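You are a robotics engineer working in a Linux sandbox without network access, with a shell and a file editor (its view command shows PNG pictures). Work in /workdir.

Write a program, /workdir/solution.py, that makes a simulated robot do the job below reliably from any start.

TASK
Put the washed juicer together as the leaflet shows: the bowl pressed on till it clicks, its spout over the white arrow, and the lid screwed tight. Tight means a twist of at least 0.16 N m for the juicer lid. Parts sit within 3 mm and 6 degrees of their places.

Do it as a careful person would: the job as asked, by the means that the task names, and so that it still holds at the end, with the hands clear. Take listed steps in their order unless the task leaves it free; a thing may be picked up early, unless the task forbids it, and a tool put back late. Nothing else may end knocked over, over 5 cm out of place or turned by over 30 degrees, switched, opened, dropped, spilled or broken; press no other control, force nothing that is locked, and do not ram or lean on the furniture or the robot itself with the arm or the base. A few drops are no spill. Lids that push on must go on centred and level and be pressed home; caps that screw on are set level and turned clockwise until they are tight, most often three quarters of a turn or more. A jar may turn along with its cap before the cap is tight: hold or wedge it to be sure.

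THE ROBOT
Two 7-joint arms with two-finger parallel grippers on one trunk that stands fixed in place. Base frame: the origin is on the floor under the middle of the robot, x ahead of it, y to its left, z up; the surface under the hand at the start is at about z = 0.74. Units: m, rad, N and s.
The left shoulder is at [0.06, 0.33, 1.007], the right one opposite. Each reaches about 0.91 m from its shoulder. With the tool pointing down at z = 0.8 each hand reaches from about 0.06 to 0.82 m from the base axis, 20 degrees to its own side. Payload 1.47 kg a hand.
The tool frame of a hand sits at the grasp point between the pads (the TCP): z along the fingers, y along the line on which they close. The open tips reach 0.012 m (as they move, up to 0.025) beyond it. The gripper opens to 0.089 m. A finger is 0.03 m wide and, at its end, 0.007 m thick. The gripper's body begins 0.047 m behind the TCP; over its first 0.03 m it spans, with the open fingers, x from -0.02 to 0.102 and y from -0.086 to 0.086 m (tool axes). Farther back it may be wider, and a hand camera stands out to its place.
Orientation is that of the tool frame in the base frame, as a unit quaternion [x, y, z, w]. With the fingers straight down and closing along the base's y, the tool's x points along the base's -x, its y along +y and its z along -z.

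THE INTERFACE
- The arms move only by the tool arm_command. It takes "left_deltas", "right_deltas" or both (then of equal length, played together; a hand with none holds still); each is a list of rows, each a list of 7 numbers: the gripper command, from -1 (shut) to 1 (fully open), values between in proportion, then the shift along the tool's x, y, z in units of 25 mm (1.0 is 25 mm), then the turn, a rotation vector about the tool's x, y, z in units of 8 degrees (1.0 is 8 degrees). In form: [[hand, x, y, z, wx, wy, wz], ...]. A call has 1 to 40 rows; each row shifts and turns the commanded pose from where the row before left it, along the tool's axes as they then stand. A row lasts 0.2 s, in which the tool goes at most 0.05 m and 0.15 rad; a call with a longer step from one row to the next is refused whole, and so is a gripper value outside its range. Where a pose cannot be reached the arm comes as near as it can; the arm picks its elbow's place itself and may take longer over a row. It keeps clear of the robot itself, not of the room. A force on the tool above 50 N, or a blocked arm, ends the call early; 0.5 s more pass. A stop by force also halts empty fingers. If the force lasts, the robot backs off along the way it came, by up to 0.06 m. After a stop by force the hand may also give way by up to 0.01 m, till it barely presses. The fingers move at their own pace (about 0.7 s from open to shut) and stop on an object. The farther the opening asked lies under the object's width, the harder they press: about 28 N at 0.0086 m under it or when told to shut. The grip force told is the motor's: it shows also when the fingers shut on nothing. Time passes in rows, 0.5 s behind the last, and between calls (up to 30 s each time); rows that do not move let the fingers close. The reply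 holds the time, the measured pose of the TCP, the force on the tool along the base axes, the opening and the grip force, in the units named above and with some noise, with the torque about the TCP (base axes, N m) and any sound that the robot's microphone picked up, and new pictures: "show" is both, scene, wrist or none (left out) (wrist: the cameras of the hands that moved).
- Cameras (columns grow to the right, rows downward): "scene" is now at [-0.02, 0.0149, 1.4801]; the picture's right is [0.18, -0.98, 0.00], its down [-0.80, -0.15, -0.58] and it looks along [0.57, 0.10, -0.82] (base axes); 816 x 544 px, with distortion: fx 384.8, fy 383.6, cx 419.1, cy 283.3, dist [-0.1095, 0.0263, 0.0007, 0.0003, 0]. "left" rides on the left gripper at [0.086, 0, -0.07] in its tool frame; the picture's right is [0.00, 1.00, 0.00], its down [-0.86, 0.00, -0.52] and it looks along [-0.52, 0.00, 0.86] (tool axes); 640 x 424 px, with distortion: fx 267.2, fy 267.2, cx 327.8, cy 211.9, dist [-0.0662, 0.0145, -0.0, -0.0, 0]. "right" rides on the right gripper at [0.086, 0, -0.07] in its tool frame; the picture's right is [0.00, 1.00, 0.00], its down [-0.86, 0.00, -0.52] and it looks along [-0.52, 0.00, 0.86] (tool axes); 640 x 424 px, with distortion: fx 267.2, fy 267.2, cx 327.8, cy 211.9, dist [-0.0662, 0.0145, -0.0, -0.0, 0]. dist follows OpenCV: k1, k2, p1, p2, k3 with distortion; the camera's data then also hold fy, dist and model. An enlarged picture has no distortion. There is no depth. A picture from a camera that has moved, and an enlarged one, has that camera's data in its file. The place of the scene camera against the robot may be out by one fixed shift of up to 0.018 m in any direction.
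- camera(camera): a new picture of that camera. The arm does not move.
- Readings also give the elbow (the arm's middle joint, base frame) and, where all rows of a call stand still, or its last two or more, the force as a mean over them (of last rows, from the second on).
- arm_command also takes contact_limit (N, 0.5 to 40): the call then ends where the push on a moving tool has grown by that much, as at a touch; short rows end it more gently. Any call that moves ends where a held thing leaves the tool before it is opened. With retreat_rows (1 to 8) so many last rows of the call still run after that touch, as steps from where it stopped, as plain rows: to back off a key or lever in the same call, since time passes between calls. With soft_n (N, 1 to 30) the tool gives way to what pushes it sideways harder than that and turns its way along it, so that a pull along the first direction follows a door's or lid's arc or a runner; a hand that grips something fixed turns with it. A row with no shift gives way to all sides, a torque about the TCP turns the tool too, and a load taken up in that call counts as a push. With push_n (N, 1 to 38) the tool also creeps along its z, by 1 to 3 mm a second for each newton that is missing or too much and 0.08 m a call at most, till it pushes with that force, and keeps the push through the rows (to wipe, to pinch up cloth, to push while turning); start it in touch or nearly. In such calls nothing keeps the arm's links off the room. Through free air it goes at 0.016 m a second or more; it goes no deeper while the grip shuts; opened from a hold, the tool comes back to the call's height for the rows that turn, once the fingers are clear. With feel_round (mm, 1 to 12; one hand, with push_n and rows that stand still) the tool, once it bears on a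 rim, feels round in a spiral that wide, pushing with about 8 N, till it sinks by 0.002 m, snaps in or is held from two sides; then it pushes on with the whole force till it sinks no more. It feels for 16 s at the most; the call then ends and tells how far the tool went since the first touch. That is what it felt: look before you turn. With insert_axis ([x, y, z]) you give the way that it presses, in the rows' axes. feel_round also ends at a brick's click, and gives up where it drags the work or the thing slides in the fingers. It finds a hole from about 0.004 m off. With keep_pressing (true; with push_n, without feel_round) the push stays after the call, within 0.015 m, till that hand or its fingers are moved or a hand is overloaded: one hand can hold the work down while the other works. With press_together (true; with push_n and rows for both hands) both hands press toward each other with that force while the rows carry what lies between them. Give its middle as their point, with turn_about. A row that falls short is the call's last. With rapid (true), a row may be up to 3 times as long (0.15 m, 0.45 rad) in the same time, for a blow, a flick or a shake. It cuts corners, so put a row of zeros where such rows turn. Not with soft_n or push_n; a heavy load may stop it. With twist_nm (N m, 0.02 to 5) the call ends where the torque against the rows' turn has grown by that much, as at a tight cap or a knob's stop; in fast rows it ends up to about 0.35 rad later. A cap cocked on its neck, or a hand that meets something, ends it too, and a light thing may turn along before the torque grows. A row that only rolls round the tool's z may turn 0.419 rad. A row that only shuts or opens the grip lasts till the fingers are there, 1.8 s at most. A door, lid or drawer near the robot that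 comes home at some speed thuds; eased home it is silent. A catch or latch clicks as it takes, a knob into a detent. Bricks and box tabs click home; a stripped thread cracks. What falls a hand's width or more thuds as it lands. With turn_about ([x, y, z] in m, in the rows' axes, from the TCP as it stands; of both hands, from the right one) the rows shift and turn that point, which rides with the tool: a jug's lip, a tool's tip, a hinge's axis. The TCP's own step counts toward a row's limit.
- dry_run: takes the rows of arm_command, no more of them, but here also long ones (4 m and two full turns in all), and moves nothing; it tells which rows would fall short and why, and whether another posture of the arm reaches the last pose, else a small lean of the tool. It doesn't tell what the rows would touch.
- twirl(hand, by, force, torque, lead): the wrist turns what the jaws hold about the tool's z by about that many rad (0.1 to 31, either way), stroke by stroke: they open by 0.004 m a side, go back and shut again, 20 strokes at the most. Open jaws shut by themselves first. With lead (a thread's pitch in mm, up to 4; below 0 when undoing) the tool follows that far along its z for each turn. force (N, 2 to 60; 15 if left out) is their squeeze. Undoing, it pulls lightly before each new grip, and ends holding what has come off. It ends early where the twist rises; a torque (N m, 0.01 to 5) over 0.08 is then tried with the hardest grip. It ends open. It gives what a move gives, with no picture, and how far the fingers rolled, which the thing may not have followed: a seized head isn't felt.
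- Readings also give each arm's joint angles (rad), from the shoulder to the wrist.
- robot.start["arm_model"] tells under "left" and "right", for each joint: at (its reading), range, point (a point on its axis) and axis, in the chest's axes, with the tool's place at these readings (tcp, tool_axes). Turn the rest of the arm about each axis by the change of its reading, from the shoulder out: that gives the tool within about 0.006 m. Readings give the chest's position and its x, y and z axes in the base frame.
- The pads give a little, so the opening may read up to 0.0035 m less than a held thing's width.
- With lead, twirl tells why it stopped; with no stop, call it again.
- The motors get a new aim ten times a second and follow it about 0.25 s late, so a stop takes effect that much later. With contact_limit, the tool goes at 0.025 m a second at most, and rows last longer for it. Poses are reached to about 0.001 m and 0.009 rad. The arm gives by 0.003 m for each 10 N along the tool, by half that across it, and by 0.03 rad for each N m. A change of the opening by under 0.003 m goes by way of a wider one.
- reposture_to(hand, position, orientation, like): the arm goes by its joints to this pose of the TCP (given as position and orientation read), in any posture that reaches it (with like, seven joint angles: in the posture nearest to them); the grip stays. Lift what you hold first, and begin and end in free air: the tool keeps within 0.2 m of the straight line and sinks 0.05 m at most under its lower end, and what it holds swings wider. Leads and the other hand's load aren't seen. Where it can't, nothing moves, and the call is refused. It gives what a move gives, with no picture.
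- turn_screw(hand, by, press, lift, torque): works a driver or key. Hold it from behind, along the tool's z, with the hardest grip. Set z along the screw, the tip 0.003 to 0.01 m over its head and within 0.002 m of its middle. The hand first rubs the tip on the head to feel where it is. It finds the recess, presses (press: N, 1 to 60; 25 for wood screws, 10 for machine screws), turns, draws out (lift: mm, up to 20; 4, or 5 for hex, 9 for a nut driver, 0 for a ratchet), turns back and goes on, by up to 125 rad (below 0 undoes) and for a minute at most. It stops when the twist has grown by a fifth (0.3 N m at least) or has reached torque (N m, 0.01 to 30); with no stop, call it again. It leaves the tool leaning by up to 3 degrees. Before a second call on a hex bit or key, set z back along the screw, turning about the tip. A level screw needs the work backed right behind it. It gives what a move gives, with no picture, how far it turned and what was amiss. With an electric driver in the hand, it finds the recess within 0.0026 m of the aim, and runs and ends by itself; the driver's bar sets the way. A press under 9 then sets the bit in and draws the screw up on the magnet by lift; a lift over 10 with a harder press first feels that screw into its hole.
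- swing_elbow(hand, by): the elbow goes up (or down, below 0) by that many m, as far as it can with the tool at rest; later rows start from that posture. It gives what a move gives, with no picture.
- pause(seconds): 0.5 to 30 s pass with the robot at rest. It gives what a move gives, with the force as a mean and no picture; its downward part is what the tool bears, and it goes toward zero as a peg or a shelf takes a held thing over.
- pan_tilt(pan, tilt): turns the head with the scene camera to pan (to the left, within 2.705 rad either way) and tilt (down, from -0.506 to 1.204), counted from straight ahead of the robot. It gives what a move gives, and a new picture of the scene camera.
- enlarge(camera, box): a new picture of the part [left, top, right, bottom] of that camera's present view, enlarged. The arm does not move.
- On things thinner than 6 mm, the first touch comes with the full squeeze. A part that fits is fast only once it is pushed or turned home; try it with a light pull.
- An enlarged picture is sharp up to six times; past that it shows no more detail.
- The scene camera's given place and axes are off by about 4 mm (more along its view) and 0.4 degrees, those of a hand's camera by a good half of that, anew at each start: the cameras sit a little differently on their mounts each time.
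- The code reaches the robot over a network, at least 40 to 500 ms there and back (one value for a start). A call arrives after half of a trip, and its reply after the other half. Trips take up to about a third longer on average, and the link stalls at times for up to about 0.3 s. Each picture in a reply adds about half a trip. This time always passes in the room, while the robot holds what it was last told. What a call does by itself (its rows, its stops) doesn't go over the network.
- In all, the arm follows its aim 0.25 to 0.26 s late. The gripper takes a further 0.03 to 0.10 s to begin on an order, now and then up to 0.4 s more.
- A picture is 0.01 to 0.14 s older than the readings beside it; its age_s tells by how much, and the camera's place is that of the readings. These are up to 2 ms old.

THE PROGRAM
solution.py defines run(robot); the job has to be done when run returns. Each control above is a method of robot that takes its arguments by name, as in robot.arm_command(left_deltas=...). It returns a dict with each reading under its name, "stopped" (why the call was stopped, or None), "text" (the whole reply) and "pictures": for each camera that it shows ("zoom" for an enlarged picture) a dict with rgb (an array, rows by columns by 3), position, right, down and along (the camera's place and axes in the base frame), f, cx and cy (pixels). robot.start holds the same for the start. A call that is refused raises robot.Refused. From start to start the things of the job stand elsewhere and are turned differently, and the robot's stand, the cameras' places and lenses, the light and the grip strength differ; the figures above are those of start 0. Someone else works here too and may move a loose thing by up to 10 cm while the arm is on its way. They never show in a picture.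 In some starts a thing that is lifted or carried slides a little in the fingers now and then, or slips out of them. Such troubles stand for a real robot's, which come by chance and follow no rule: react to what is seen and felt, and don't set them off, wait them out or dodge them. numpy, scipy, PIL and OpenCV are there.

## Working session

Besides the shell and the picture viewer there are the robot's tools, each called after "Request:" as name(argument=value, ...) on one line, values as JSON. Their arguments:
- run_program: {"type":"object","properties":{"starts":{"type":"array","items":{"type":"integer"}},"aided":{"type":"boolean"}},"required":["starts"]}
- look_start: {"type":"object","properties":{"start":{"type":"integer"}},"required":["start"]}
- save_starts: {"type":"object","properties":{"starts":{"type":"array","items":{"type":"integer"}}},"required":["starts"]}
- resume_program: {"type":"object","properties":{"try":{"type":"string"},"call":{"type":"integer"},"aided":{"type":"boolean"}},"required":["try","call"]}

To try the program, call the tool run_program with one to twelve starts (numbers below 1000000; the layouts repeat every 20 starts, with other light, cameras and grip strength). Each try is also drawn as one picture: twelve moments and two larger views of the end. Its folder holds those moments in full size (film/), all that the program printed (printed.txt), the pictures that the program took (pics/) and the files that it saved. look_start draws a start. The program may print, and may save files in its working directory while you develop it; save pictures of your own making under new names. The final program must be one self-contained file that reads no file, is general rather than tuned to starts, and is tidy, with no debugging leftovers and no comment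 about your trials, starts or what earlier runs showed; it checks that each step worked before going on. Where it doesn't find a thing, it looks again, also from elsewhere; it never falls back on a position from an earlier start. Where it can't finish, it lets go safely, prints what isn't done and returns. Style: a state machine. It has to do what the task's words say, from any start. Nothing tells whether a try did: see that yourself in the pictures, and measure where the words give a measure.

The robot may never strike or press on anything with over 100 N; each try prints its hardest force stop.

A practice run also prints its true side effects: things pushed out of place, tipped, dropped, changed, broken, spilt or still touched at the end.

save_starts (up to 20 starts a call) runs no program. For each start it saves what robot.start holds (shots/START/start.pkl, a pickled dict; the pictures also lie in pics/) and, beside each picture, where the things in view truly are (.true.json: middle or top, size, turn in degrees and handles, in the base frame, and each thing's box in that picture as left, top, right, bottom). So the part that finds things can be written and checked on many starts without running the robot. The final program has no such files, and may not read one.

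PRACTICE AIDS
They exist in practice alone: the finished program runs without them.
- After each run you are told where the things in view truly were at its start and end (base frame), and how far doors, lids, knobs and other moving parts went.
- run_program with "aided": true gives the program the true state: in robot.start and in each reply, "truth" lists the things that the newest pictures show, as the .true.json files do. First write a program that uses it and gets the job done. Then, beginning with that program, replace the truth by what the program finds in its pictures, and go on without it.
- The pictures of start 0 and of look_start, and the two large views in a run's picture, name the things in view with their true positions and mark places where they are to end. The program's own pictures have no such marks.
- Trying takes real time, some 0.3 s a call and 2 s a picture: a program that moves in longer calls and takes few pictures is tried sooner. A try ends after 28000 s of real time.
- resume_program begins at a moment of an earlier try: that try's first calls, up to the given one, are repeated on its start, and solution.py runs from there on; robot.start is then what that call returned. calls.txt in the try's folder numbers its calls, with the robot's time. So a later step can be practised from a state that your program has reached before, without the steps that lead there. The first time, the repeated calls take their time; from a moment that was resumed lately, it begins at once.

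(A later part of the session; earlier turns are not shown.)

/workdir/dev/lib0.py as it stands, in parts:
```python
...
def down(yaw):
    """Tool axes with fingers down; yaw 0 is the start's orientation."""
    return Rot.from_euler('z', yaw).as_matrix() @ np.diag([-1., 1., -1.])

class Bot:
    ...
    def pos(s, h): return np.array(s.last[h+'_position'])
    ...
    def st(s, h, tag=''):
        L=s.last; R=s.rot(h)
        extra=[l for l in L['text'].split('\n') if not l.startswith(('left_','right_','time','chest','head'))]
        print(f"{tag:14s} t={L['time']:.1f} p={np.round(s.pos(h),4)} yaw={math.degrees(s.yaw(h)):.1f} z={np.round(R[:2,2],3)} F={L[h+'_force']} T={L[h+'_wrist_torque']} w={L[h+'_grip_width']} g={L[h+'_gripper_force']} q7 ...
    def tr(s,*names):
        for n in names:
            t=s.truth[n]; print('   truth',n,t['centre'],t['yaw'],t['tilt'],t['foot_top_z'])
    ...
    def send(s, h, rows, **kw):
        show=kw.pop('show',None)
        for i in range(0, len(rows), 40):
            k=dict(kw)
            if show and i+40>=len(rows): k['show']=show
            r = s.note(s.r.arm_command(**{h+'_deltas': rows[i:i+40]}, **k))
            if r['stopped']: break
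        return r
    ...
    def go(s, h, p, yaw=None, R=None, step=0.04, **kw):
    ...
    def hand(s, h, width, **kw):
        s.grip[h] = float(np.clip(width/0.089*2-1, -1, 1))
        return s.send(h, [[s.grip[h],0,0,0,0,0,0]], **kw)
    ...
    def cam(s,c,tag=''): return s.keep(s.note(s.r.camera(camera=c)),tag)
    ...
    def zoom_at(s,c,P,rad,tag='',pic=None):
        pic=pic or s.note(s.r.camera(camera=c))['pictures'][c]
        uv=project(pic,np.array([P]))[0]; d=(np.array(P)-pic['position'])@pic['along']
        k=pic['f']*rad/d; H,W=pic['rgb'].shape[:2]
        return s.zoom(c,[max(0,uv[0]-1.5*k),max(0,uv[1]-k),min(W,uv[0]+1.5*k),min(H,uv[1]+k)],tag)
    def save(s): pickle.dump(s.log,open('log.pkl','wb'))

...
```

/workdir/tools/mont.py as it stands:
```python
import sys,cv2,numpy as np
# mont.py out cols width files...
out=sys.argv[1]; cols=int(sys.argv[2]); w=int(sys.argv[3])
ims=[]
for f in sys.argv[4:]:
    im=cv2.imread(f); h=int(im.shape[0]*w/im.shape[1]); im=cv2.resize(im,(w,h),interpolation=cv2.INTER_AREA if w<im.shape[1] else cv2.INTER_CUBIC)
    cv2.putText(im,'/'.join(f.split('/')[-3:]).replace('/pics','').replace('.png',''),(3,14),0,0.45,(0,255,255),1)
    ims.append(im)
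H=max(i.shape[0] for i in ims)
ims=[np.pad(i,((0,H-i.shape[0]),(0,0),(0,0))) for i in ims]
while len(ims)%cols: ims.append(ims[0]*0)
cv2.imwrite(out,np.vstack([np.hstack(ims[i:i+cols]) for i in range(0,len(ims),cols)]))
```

View /tmp/a.png

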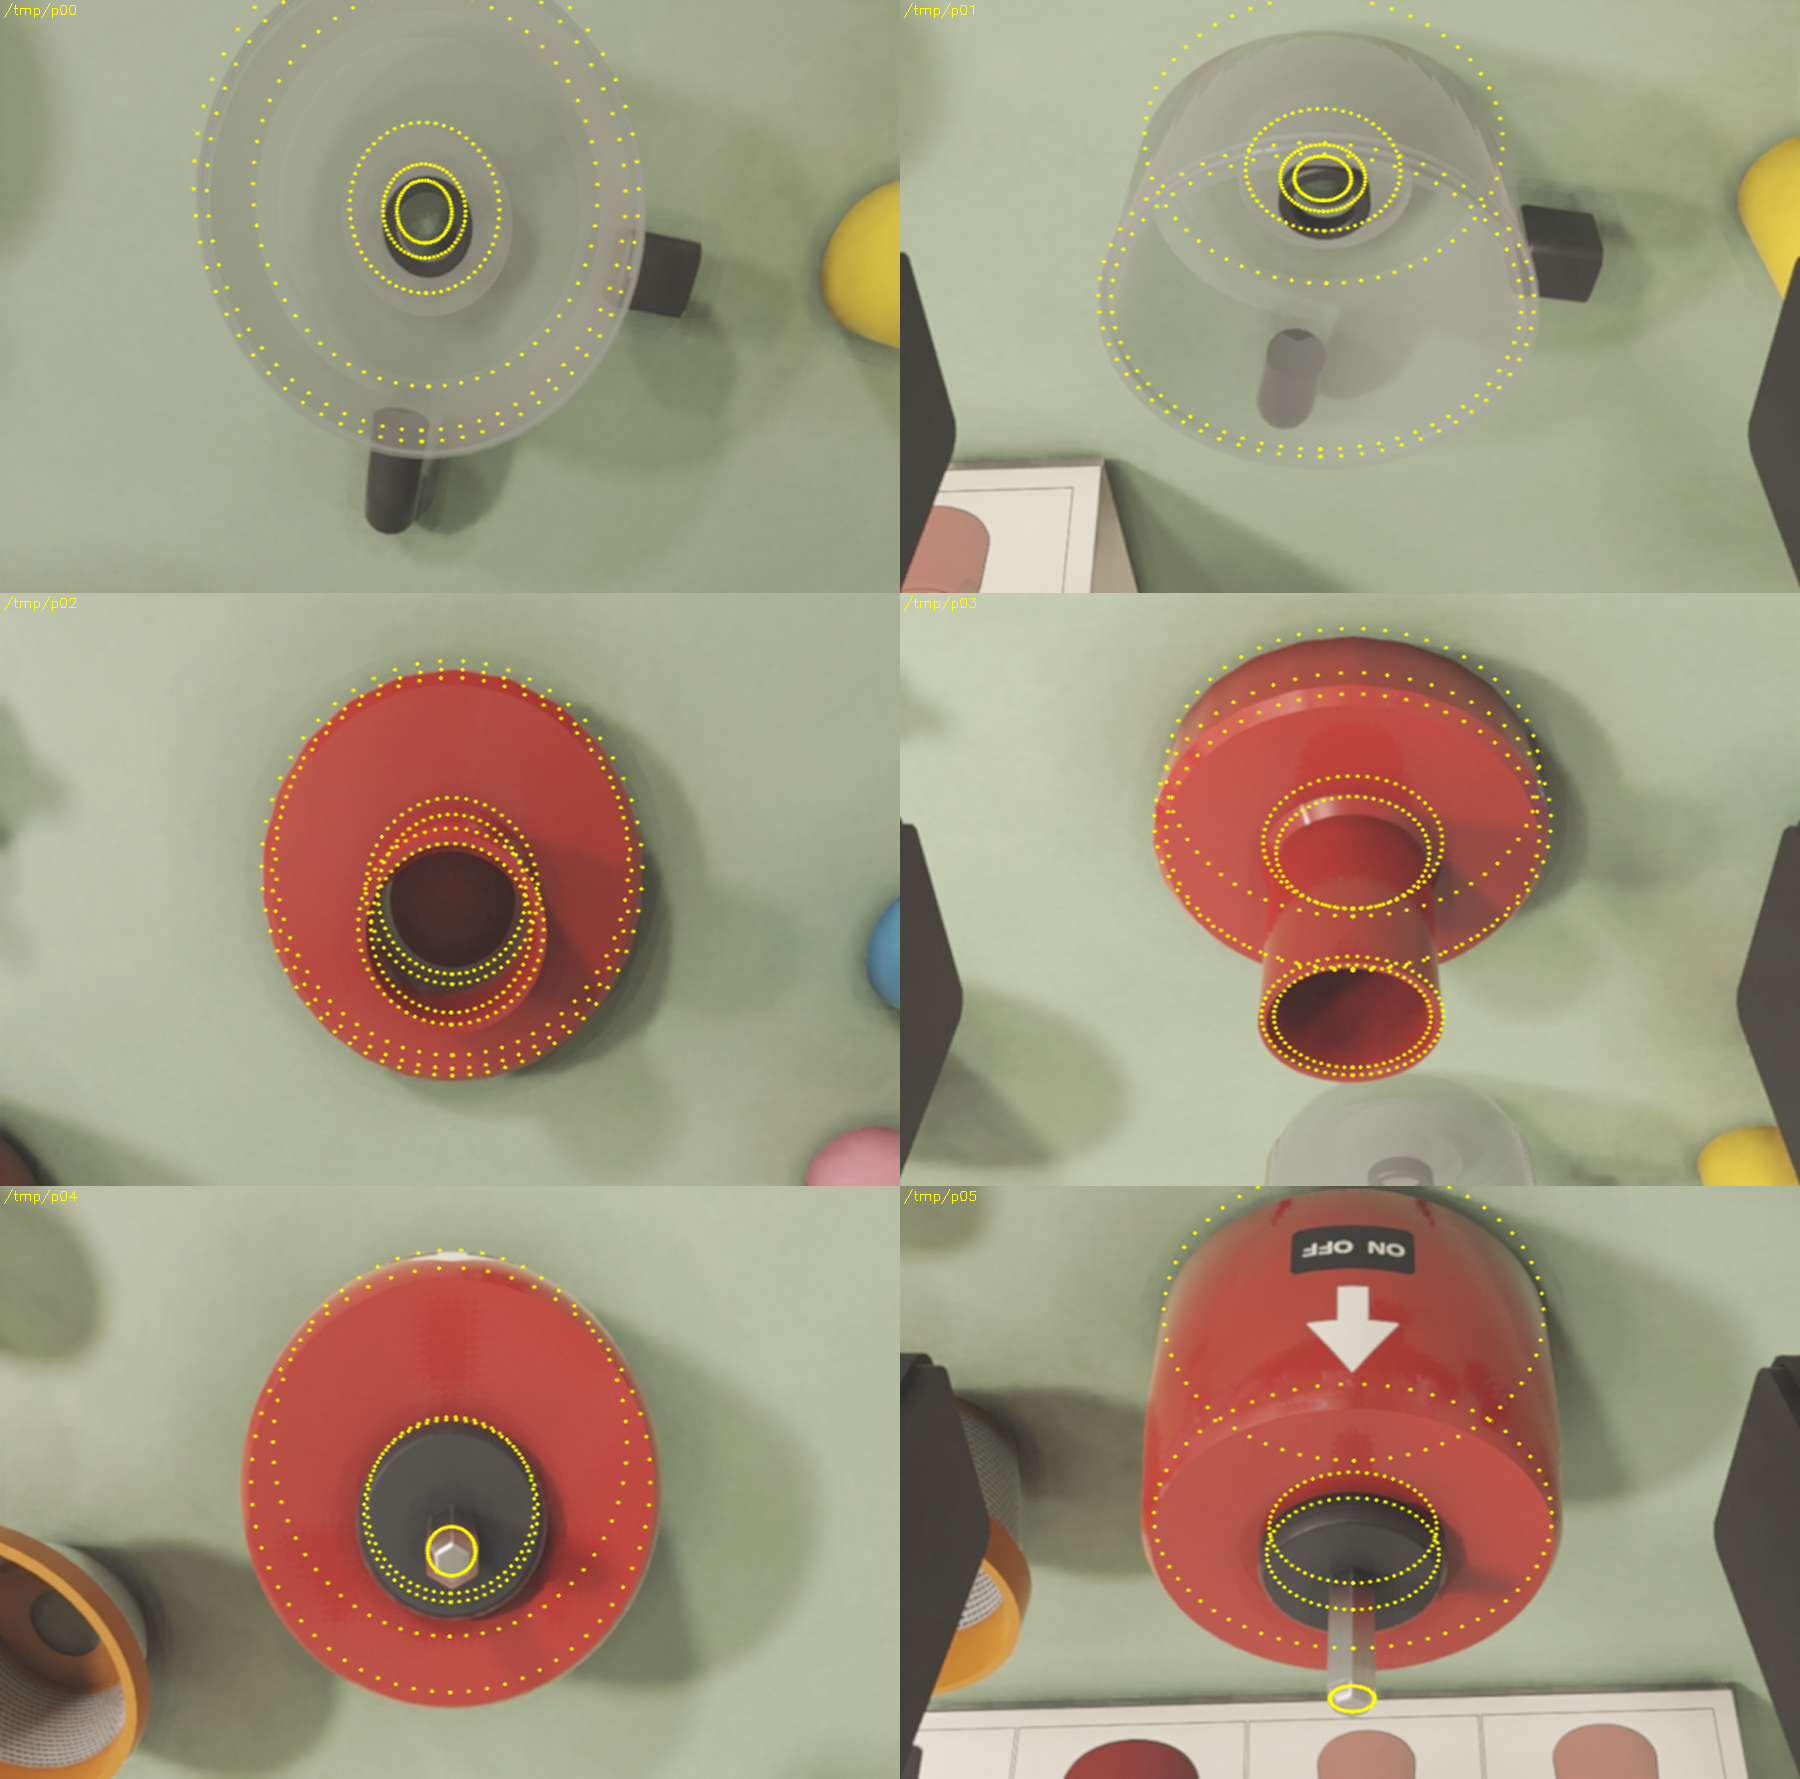

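View /tmp/b.png

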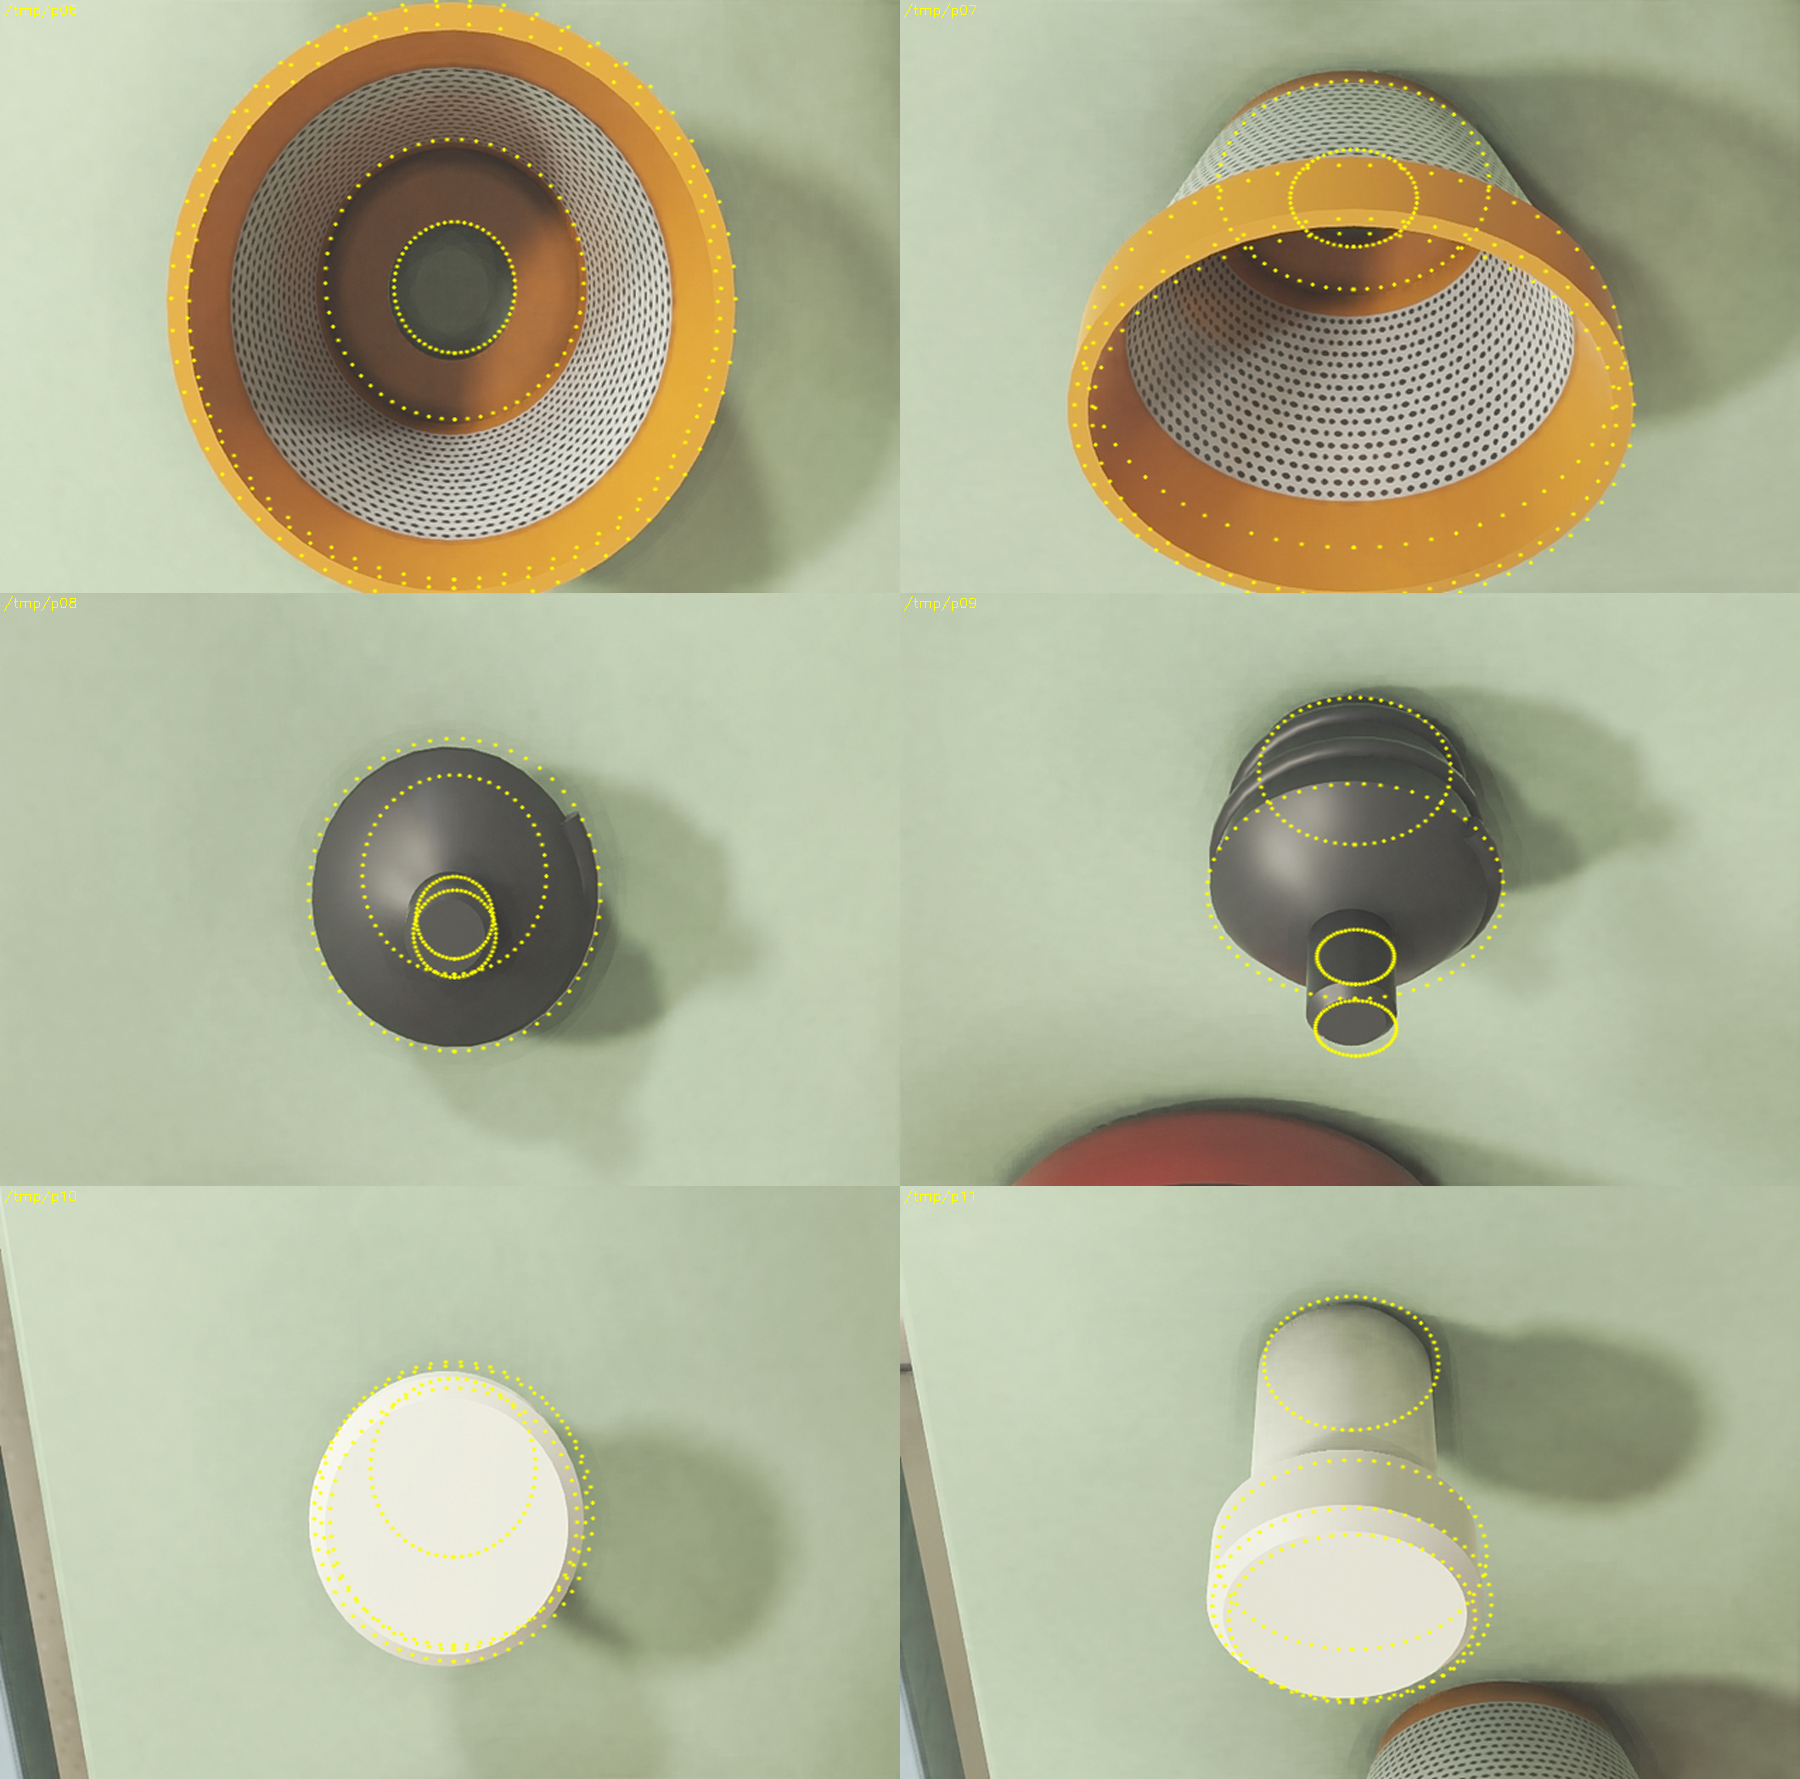

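```bash
cd /workdir; sed -i "s/if not l.startswith(('left_','right_','time','chest','head'))/if not l.startswith(('left_','right_','time','chest','head','left joints','right joints'))/" dev/lib0.py
cat >> dev/lib0.py <<'EOF'

def axis_of(t):
    c=np.array(t['centre'][:2])
    if 'bowl' in t['name']:
        a=np.radians(t['yaw']); c=c-0.012*np.array([np.cos(a),np.sin(a)])+0.0225*np.array([-np.sin(a),np.cos(a)])
    return c
EOF
cat > dev/e2.py <<'EOF'
def run(robot):
    b=Bot(robot); T=b.truth; h='left'
    b.go('right',[0.30,-0.40,1.05],0.0)
    c=axis_of(T['bowl']); m=axis_of(T['motor'])
    turn=(np.radians(-90-T['bowl']['yaw']))%(2*np.pi)
    y0=np.radians(80); y1=y0+turn
    R=0.0505
    off=R*down(y0)[:2,1]
    b.hand(h,0.03); b.st(h,'open')
    b.go(h,[*(c+off),0.90],y0); b.st(h,'above')
    b.go(h,[*(c+off),0.805],y0,step=0.02); b.st(h,'down')
    b.cam(h,'down')
    b.hand(h,0); b.st(h,'shut'); b.cam(h,'shut'); b.tr('bowl')
    b.go(h,[*(c+off),0.95],y0,step=0.02); b.st(h,'lift'); b.cam(h,'lift'); b.tr('bowl'); print(axis_of(T['bowl'])-b.pos(h)[:2],-off)
    off=R*down(y1)[:2,1]
    b.go(h,[*(m+off),0.95],y1); b.st(h,'over'); b.cam(h,'over'); b.cam('scene'); b.tr('bowl'); print(axis_of(T['bowl'])-m)
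    d=m-axis_of(T['bowl'])
    p=b.pos(h)+[*d,0]
    b.go(h,[*p[:2],0.93],step=0.02); b.st(h,'low'); b.cam(h,'low'); b.tr('bowl')
    b.go(h,[*p[:2],0.87],step=0.004,contact_limit=4); b.st(h,'touch'); b.cam(h,'touch'); b.tr('bowl')
    for f in (8,12,16,20,25,30):
        b.send(h,[[-1,0,0,0,0,0,0]]*5,push_n=f); b.st(h,f'push{f}'); b.cam(h,'push'); b.tr('bowl')
        if 'click' in b.last['text']: break
    b.hand(h,0.03); b.st(h,'open'); b.go(h,b.pos(h)+[0,0,0.08],step=0.02); b.cam(h,'end'); b.tr('bowl','motor'); print(axis_of(T['bowl'])-m)
    b.zoom_at('scene',[*m,0.85],0.1)
    b.save()
EOF
cat dev/lib0.py dev/e2.py > solution.py
```

```text
(no output)
```

Request:
run_program(starts=[7], aided=true)

```text
start 7: the program ran to its end; ended at 38 s after 33 calls; force stops 0; side effects: none; picture: runs/005_start7/film.png
truly, at the start (base frame, m): juicer sieve middle [0.625, -0.177, 0.771], turned 44.0 degrees; juicer auger middle [0.406, 0.008, 0.773], turned 43.0 degrees; juicer pusher middle [0.495, -0.214, 0.773], turned 85.0 degrees; juicer bowl middle [0.658, 0.227, 0.772], turned 81.0 degrees; juicer lid middle [0.449, 0.2, 0.782], turned -61.0 degrees; juicer motor middle [0.57, -0.025, 0.802], turned -90.0 degrees; blue bottle hood middle [0.465, 0.365, 0.762], turned 90.0 degrees
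truly, at the end (base frame, m): juicer sieve middle [0.625, -0.177, 0.771], turned 44.0 degrees; juicer auger middle [0.406, 0.008, 0.773], turned 43.0 degrees; juicer pusher middle [0.495, -0.214, 0.773], turned 85.0 degrees; juicer bowl middle [0.548, -0.035, 0.857], turned -92.0 degrees; juicer lid middle [0.449, 0.2, 0.782], turned -61.0 degrees; juicer motor middle [0.57, -0.025, 0.802], turned -90.0 degrees; juicer leaflet middle [0.873, -0.066, 0.873], turned -87.0 degrees
4] T=[-0.04, -0.1, 0.0] w=0.0047 g=26.1 q7=1.833 stop=None []
   truth bowl [0.549, -0.036, 0.916] -92.0 1 [0.883, 0.949]
[0.00190509 0.00020745]
low            t=19.9 p=[ 0.618  -0.0259  0.9293] yaw=-91.3 z=[0. 0.] F=[0.0, -0.3, -1.3] T=[-0.02, -0.08, -0.04] w=0.0047 g=26.5 q7=1.812 stop=None []
   truth bowl [0.546, -0.035, 0.896] -92.0 1 [0.862, 0.929]
touch          t=23.1 p=[ 0.6205 -0.026   0.8906] yaw=-91.1 z=[0.001 0.001] F=[1.4, -0.7, -1.1] T=[0.11, 0.03, 0.02] w=0.0047 g=26.0 q7=1.785 stop=stopped in row 12 (left hand): the force on the tool changed by as much as was asked; the commanded pose now lies on the row's line, as far along as the tool got ['heard: snap', "stopped in row 12 (left hand): the force on the tool changed by as much as was asked; the commanded pose now lies on the row's line, as far along as the tool got"]
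   truth bowl [0.548, -0.035, 0.857] -92.0 0 [0.825, 0.889]
push8          t=24.8 p=[ 0.6205 -0.026   0.8906] yaw=-91.1 z=[0.007 0.001] F=[0.7, 1.4, 6.5] T=[0.19, 0.12, 0.0] w=0.0047 g=26.3 q7=1.784 stop=None []
   truth bowl [0.548, -0.035, 0.857] -92.0 0 [0.825, 0.889]
push12         t=26.6 p=[ 0.6205 -0.026   0.8906] yaw=-91.1 z=[0.007 0.001] F=[-1.8, 0.2, 12.2] T=[0.24, 0.18, 0.01] w=0.0047 g=26.9 q7=1.784 stop=None []
   truth bowl [0.548, -0.035, 0.857] -92.0 0 [0.825, 0.889]
push16         t=28.3 p=[ 0.6205 -0.026   0.8905] yaw=-91.1 z=[ 0.008 -0.   ] F=[-3.3, 2.2, 15.3] T=[0.29, 0.23, 0.0] w=0.0047 g=26.9 q7=1.784 stop=None []
   truth bowl [0.548, -0.035, 0.857] -92.0 0 [0.825, 0.889]
push20         t=30.0 p=[ 0.6205 -0.026   0.8905] yaw=-91.1 z=[ 0.008 -0.   ] F=[-5.4, 4.2, 19.2] T=[0.26, 0.26, 0.05] w=0.0047 g=26.6 q7=1.784 stop=None []
   truth bowl [0.548, -0.035, 0.857] -92.0 0 [0.825, 0.889]
push25         t=31.8 p=[ 0.6207 -0.026   0.8905] yaw=-91.1 z=[ 0.008 -0.003] F=[-6.3, 4.0, 23.1] T=[0.29, 0.33, 0.01] w=0.0047 g=27.2 q7=1.784 stop=None []
   truth bowl [0.548, -0.035, 0.857] -92.0 0 [0.825, 0.889]
push30         t=33.5 p=[ 0.6214 -0.0259  0.8904] yaw=-91.1 z=[ 0.01  -0.004] F=[-7.3, 4.5, 28.5] T=[0.27, 0.47, 0.03] w=0.0047 g=26.4 q7=1.782 stop=None []
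   truth bowl [0.549, -0.035, 0.858] -92.0 0 [0.825, 0.89]
open           t=35.6 p=[ 0.6204 -0.0259  0.8905] yaw=-91.3 z=[-0.    -0.003] F=[1.0, -0.6, -0.5] T=[0.0, 0.01, -0.01] w=0.0301 g=0.0 q7=1.787 stop=None []
   truth bowl [0.548, -0.035, 0.857] -92.0 0 [0.825, 0.889]
   truth motor [0.57, -0.025, 0.802] -90.0 0 [0.74, 0.865]
[0.00090509 0.00120745]
```

```bash
cd /workdir; head -14 runs/005_start7/printed.txt; P=runs/005_start7/pics; ls $P/*.png | wc -l; python3 tools/mont.py /tmp/a.png 3 600 $(ls $P/*.png | sed -n '4p;5p;6p;7p;8p;10p;17p;19p')
```

```text
open           t=4.3 p=[0.355  0.1654 1.1217] yaw=-0.0 z=[0. 0.] F=[-0.4, 0.4, 0.7] T=[-0.01, 0.0, 0.01] w=0.0297 g=0.1 q7=-2.433 stop=None []
above          t=6.9 p=[0.5841 0.2281 0.8993] yaw=80.0 z=[0.    0.003] F=[-0.4, -0.5, 0.2] T=[-0.03, -0.02, -0.01] w=0.0297 g=0.1 q7=-1.705 stop=None []
down           t=8.7 p=[0.5851 0.227  0.8056] yaw=80.0 z=[-0.    -0.003] F=[0.2, 0.9, 0.1] T=[0.0, 0.02, 0.01] w=0.0297 g=0.1 q7=-1.803 stop=None []
shut           t=10.0 p=[0.5848 0.227  0.8056] yaw=80.0 z=[-0.    -0.006] F=[-0.4, 1.5, -0.5] T=[-0.02, -0.06, 0.04] w=0.0047 g=26.7 q7=-1.803 stop=None []
   truth bowl [0.658, 0.225, 0.772] 79.0 0 [0.74, 0.804]
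lift           t=12.5 p=[0.583  0.2262 0.9506] yaw=80.0 z=[-0.004  0.005] F=[-0.6, -0.5, -1.4] T=[-0.01, 0.09, 0.0] w=0.0047 g=26.7 q7=-1.676 stop=None []
   truth bowl [0.656, 0.225, 0.916] 79.0 1 [0.883, 0.95]
[ 0.04862368 -0.00868632] [ 0.04973279 -0.00876923]
over           t=18.3 p=[ 0.6214 -0.0255  0.9504] yaw=-91.1 z=[0.    0.003] F=[0.0, -0.2, -0.4] T=[-0.04, -0.1, 0.0] w=0.0047 g=26.1 q7=1.833 stop=None []
   truth bowl [0.549, -0.036, 0.916] -92.0 1 [0.883, 0.949]
[0.00190509 0.00020745]
low            t=19.9 p=[ 0.618  -0.0259  0.9293] yaw=-91.3 z=[0. 0.] F=[0.0, -0.3, -1.3] T=[-0.02, -0.08, -0.04] w=0.0047 g=26.5 q7=1.812 stop=None []
   truth bowl [0.546, -0.035, 0.896] -92.0 1 [0.862, 0.929]
touch          t=23.1 p=[ 0.6205 -0.026   0.8906] yaw=-91.1 z=[0.001 0.001] F=[1.4, -0.7, -1.1] T=[0.11, 0.03, 0.02] w=0.0047 g=26.0 q7=1.785 stop=stopped in row 12 (left hand): the force on the tool changed by as much as was asked; the commanded pose now lies on the row's line, as far along as the tool got ['heard: snap', "stopped in row 12 (left hand): the force on the tool changed by as much as was asked; the commanded pose now lies on the row's line, as far along as the tool got"]
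19
```

View /tmp/a.png

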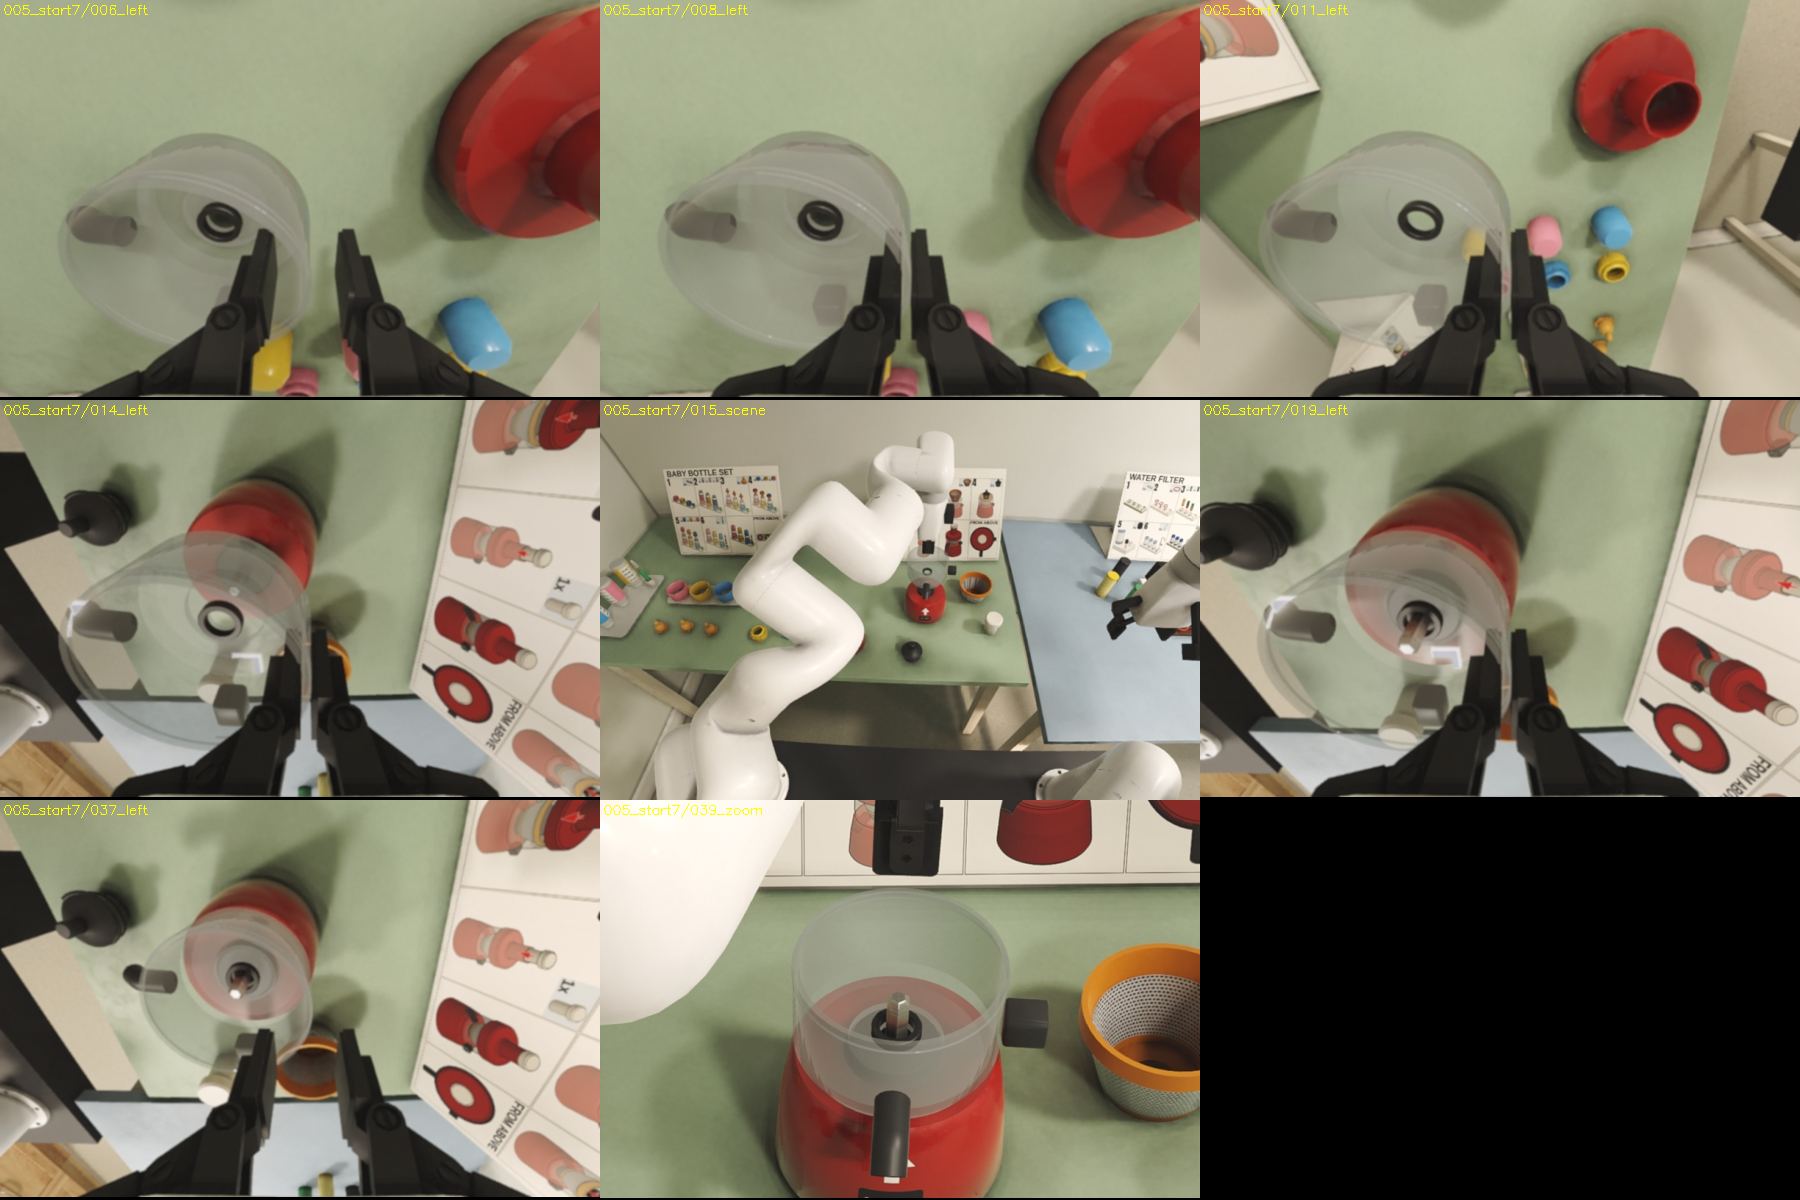

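```bash
cd /workdir; cat > dev/e3.py <<'EOF'
def run(robot):
    b=Bot(robot); T=b.truth; h='right'
    b.go('left',[0.35,0.40,1.05],1.0)
    b.cam('scene')
    m=np.array([0.57,-0.025])
    def fine(h,p,yaw):
        for i in range(3):
            b.go(h,p,yaw,step=0.02)
            if np.linalg.norm(b.pos(h)-p)<0.0005: break
    c=axis_of(T['sieve'])
    y0=np.radians(-90); R=0.046
    off=-R*down(y0)[:2,1]
    b.hand(h,0.03)
    b.go(h,[*(c+off),0.90],y0); b.st(h,'above')
    fine(h,[*(c+off),0.803+0.025-0.010],y0); b.st(h,'down')
    b.cam(h,'down')
    b.hand(h,0); b.st(h,'shut'); b.cam(h,'shut'); b.tr('sieve')
    b.go(h,[*(c+off),0.985],y0,step=0.02); b.st(h,'lift'); b.cam(h,'lift'); b.tr('sieve'); print(axis_of(T['sieve'])-b.pos(h)[:2],-off)
    b.go(h,[*(m+off),0.985],y0); b.st(h,'over'); b.cam(h,'over'); b.tr('sieve')
    d=m-axis_of(T['sieve'])
    p=b.pos(h)+[*d,0]
    fine(h,[*p[:2],0.95],y0); b.st(h,'low'); b.cam(h,'low'); b.tr('sieve')
    b.go(h,[*p[:2],0.90],step=0.004,contact_limit=3); b.st(h,'touch'); b.cam(h,'touch'); b.tr('sieve')
    b.zoom_at('scene',[*m,0.88],0.08)
    b.hand(h,0.02); b.st(h,'open'); b.go(h,b.pos(h)+[0,0,0.08],step=0.02); b.cam(h,'end'); b.tr('sieve','bowl','motor')
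    # auger
    c=axis_of(T['auger'])
    b.hand(h,0.045)
    y0=np.radians(-30)
    b.go(h,[*c,0.98],y0); b.st(h,'above')
    fine(h,[*c,0.806+0.024-0.017],y0); b.st(h,'down')
    b.hand(h,0); b.st(h,'shut'); b.cam(h,'shut'); b.tr('auger')
    b.go(h,[*c,0.995],y0,step=0.02); b.st(h,'lift'); b.cam(h,'lift'); b.tr('auger')
    b.go(h,[*m,0.995],y0); b.st(h,'over'); b.cam(h,'over'); b.tr('auger')
    d=m-axis_of(T['auger'])
    p=b.pos(h)+[*d,0]
    fine(h,[*p[:2],0.95],y0); b.st(h,'low'); b.cam(h,'low'); b.tr('auger')
    b.go(h,[*p[:2],0.90],step=0.004,contact_limit=3); b.st(h,'touch'); b.cam(h,'touch'); b.tr('auger')
    b.send(h,[[-1,0,0,0,0,0,0]]*5,push_n=5); b.st(h,'push'); b.cam(h,'push'); b.tr('auger')
    for i in range(3):
        b.send(h,[[-1,0,0,0,0,0,0.5]]*6,push_n=5); b.st(h,'turn'); b.cam(h,'push'); b.tr('auger','sieve','bowl')
    b.hand(h,0.03); b.st(h,'open'); b.go(h,b.pos(h)+[0,0,0.08],step=0.02); b.cam(h,'end'); b.tr('auger','sieve','bowl','motor')
    b.zoom_at('scene',[*m,0.88],0.08)
    b.save()
EOF
cat dev/lib0.py dev/e3.py > solution.py; tail -3 runs/005_start7/calls.txt
```

```text
31 37.5 s camera
32 37.6 s camera
33 37.7 s enlarge
```

Request:
resume_program(try="005_start7", call=32, aided=true)

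```text
start 7: the program ran to its end; ended at 98 s after 54 calls; force stops 0; side effects: none; picture: runs/006_start7/film.png
truly, at the start (base frame, m): juicer sieve middle [0.625, -0.177, 0.771], turned 44.0 degrees; juicer auger middle [0.406, 0.008, 0.773], turned 43.0 degrees; juicer pusher middle [0.495, -0.214, 0.773], turned 85.0 degrees; juicer bowl middle [0.658, 0.227, 0.772], turned 81.0 degrees; juicer lid middle [0.449, 0.2, 0.782], turned -61.0 degrees; juicer motor middle [0.57, -0.025, 0.802], turned -90.0 degrees; blue bottle hood middle [0.465, 0.365, 0.762], turned 90.0 degrees
truly, at the end (base frame, m): juicer sieve middle [0.571, -0.025, 0.87], turned 44.0 degrees; juicer auger middle [0.57, -0.025, 0.877], turned 12.0 degrees; juicer pusher middle [0.495, -0.214, 0.773], turned 85.0 degrees; juicer bowl middle [0.548, -0.035, 0.857], turned -92.0 degrees; juicer lid middle [0.449, 0.2, 0.782], turned -61.0 degrees; juicer motor middle [0.57, -0.025, 0.802], turned -90.0 degrees; blue bottle hood middle [0.465, 0.365, 0.762], turned 90.0 degrees; yellow bottle collar middle [0.455, 0.455, 0.751], turned 90.0 degrees; juicer leaflet middle [0.873, -0.066, 0.873], turned -87.0 degrees; pink bottle hood middle [0.555, 0.365, 0.762], turned 90.0 degrees; blue bottle collar middle [0.545, 0.455, 0.751], turned 90.0 degrees; yellow bottle hood middle [0.645, 0.365, 0.762], turned 90.0 degrees; pink bottle collar middle [0.635, 0.455, 0.751], turned 90.0 degrees
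001] F=[-0.8, -0.1, -1.1] T=[-0.06, -0.01, -0.02] w=0.0156 g=28.0 q7=-2.187 stop=None []
   truth auger [0.568, -0.022, 0.952] 44.0 0 [0.919, 0.985]
low            t=84.0 p=[ 0.5715 -0.0252  0.9496] yaw=-30.1 z=[0. 0.] F=[-0.5, 0.3, -0.4] T=[0.0, 0.01, -0.01] w=0.0156 g=27.9 q7=-2.187 stop=None []
   truth auger [0.57, -0.025, 0.909] 43.0 0 [0.876, 0.942]
touch          t=86.3 p=[ 0.5714 -0.026   0.9286] yaw=-30.1 z=[0.002 0.001] F=[0.8, 1.2, -1.0] T=[0.02, -0.08, -0.01] w=0.0156 g=28.2 q7=-2.19 stop=stopped in row 8 (right hand): the force on the tool changed by as much as was asked; the commanded pose now lies on the row's line, as far along as the tool got ["stopped in row 8 (right hand): the force on the tool changed by as much as was asked; the commanded pose now lies on the row's line, as far along as the tool got"]
   truth auger [0.57, -0.025, 0.888] 43.0 0 [0.855, 0.921]
push           t=88.0 p=[ 0.5711 -0.0261  0.9177] yaw=-30.1 z=[0.007 0.004] F=[2.6, 2.0, 0.3] T=[0.09, -0.16, 0.01] w=0.0156 g=27.6 q7=-2.194 stop=None []
   truth auger [0.57, -0.025, 0.877] 43.0 0 [0.844, 0.91]
turn           t=90.0 p=[ 0.5714 -0.0266  0.9177] yaw=-53.7 z=[-0.004  0.   ] F=[0.4, -0.1, 5.4] T=[-0.06, 0.03, 0.01] w=0.0156 g=27.8 q7=-1.799 stop=None []
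   truth auger [0.57, -0.025, 0.877] 20.0 0 [0.844, 0.91]
   truth sieve [0.571, -0.025, 0.87] 44.0 0 [0.838, 0.901]
   truth bowl [0.548, -0.035, 0.857] -92.0 0 [0.825, 0.889]
turn           t=91.9 p=[ 0.5709 -0.0281  0.9173] yaw=-77.5 z=[-0.001 -0.002] F=[-1.8, -1.9, 4.1] T=[0.02, 0.1, 0.19] w=0.016 g=28.4 q7=-1.401 stop=None []
   truth auger [0.57, -0.025, 0.877] 9.0 0 [0.844, 0.91]
   truth sieve [0.571, -0.025, 0.87] 44.0 0 [0.838, 0.901]
   truth bowl [0.548, -0.035, 0.857] -92.0 0 [0.825, 0.889]
turn           t=93.8 p=[ 0.5697 -0.028   0.9171] yaw=-101.4 z=[-0.009 -0.008] F=[-4.1, -2.2, 2.7] T=[-0.06, 0.01, 0.2] w=0.0159 g=27.9 q7=-0.998 stop=None []
   truth auger [0.57, -0.025, 0.877] 8.0 0 [0.844, 0.91]
   truth sieve [0.571, -0.025, 0.87] 44.0 0 [0.838, 0.901]
   truth bowl [0.548, -0.035, 0.857] -92.0 0 [0.825, 0.889]
open           t=95.8 p=[ 0.5696 -0.0281  0.9171] yaw=-101.4 z=[-0.006 -0.008] F=[0.8, -0.5, -0.3] T=[0.0, -0.01, 0.03] w=0.0293 g=0.0 q7=-1.0 stop=None []
   truth auger [0.57, -0.025, 0.877] 12.0 0 [0.844, 0.91]
   truth sieve [0.571, -0.025, 0.87] 44.0 0 [0.838, 0.901]
   truth bowl [0.548, -0.035, 0.857] -92.0 0 [0.825, 0.889]
   truth motor [0.57, -0.025, 0.802] -90.0 0 [0.74, 0.865]
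```

```bash
cd /workdir; head -26 runs/006_start7/printed.txt | cut -c1-210; P=runs/006_start7/pics; ls $P/*.png | xargs -n1 basename | tr '\n' ' '; python3 tools/mont.py /tmp/a.png 4 480 $(ls $P/*.png | tail -n +5| head -20) $(ls $P/*.png | tail -3)
```

```text
above          t=48.9 p=[ 0.579  -0.1767  0.8994] yaw=-90.2 z=[-0.007 -0.001] F=[1.1, -0.5, 0.6] T=[-0.01, 0.03, 0.01] w=0.0296 g=0.2 q7=-1.424 stop=None []
down           t=51.7 p=[ 0.5789 -0.1771  0.8176] yaw=-90.2 z=[-0.006  0.003] F=[0.4, 0.3, -1.3] T=[0.02, 0.02, 0.0] w=0.0296 g=0.1 q7=-1.496 stop=None []
shut           t=53.0 p=[ 0.5789 -0.177   0.8177] yaw=-90.2 z=[-0.003  0.006] F=[-0.1, -0.8, 0.5] T=[0.03, -0.07, -0.03] w=0.0073 g=28.1 q7=-1.496 stop=None []
   truth sieve [0.624, -0.176, 0.772] 45.0 0 [0.74, 0.803]
lift           t=55.8 p=[ 0.579  -0.1766  0.9854] yaw=-90.2 z=[-0.001 -0.001] F=[-0.2, -0.4, -1.9] T=[-0.01, 0.05, -0.02] w=0.0073 g=28.0 q7=-1.388 stop=None []
   truth sieve [0.624, -0.176, 0.938] 45.0 2 [0.905, 0.971]
[0.045  0.0006] [4.60000000e-02 1.02140518e-17]
over           t=57.7 p=[ 0.5221 -0.026   0.984 ] yaw=-89.8 z=[ 0.    -0.003] F=[-0.7, 0.5, -0.7] T=[-0.03, 0.04, -0.03] w=0.0073 g=28.2 q7=-1.082 stop=None []
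   truth sieve [0.566, -0.025, 0.936] 45.0 2 [0.903, 0.97]
low            t=60.6 p=[ 0.5259 -0.0254  0.9493] yaw=-90.4 z=[-0.003  0.   ] F=[-0.3, 0.5, -0.4] T=[0.0, 0.03, 0.0] w=0.0073 g=27.9 q7=-1.1 stop=None []
   truth sieve [0.57, -0.025, 0.902] 45.0 2 [0.868, 0.935]
touch          t=63.6 p=[ 0.526  -0.0255  0.9176] yaw=-90.4 z=[0.007 0.001] F=[-0.6, -0.3, -1.2] T=[-0.02, -0.01, 0.01] w=0.0073 g=27.9 q7=-1.105 stop=stopped in row 11 (right hand): the force on the tool chang
   truth sieve [0.571, -0.025, 0.87] 45.0 1 [0.837, 0.903]
open           t=65.0 p=[ 0.5261 -0.0254  0.9177] yaw=-90.4 z=[0.007 0.001] F=[0.1, -0.2, 0.6] T=[-0.01, -0.01, 0.02] w=0.0204 g=0.0 q7=-1.105 stop=None []
   truth sieve [0.571, -0.025, 0.87] 44.0 0 [0.838, 0.901]
   truth bowl [0.548, -0.035, 0.857] -92.0 0 [0.825, 0.889]
   truth motor [0.57, -0.025, 0.802] -90.0 0 [0.74, 0.865]
above          t=70.3 p=[0.4062 0.0078 0.9797] yaw=-29.9 z=[0.004 0.001] F=[0.0, 0.2, 0.0] T=[0.0, 0.01, 0.06] w=0.0452 g=0.1 q7=-1.852 stop=None []
down           t=74.9 p=[0.4071 0.0075 0.8137] yaw=-30.1 z=[0.002 0.001] F=[0.2, 0.2, 0.1] T=[-0.01, 0.01, -0.01] w=0.0452 g=0.1 q7=-1.936 stop=None []
shut           t=76.0 p=[0.4071 0.0076 0.8135] yaw=-30.1 z=[0.002 0.001] F=[0.0, -0.5, -0.5] T=[-0.02, -0.04, -0.01] w=0.0156 g=28.1 q7=-1.936 stop=None []
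   truth auger [0.406, 0.008, 0.773] 43.0 0 [0.74, 0.806]
lift           t=79.0 p=[0.4065 0.0079 0.995 ] yaw=-30.1 z=[ 0.002 -0.001] F=[0.0, 0.8, 0.3] T=[0.0, 0.01, 0.0] w=0.0156 g=27.6 q7=-1.85 stop=None []
   truth auger [0.405, 0.009, 0.955] 43.0 0 [0.921, 0.988]
over           t=80.7 p=[ 0.5691 -0.0228  0.9931] yaw=-29.5 z=[-0.002 -0.001] F=[-0.8, -0.1, -1.1] T=[-0.06, -0.01, -0.02] w=0.0156 g=28.0 q7=-2.187 stop=None []
   truth auger [0.568, -0.022, 0.952] 44.0 0 [0.919, 0.985]
low            t=84.0 p=[ 0.5715 -0.0252  0.9496] yaw=-30.1 z=[0. 0.] F=[-0.5, 0.3, -0.4] T=[0.0, 0.01, -0.01] w=0.0156 g=27.9 q7=-2.187 stop=None []
039_scene.png 042_scene.png 048_right.png 050_right.png 053_right.png 055_right.png 059_right.png 062_right.png 063_scene.png 064_zoom.png 067_right.png 076_right.png 078_right.png 080_right.png 085_right.png 087_right.png 090_right.png 092_right.png 094_right.png 097_right.png 100_right.png 101_scene.png 102_zoom.png 
```

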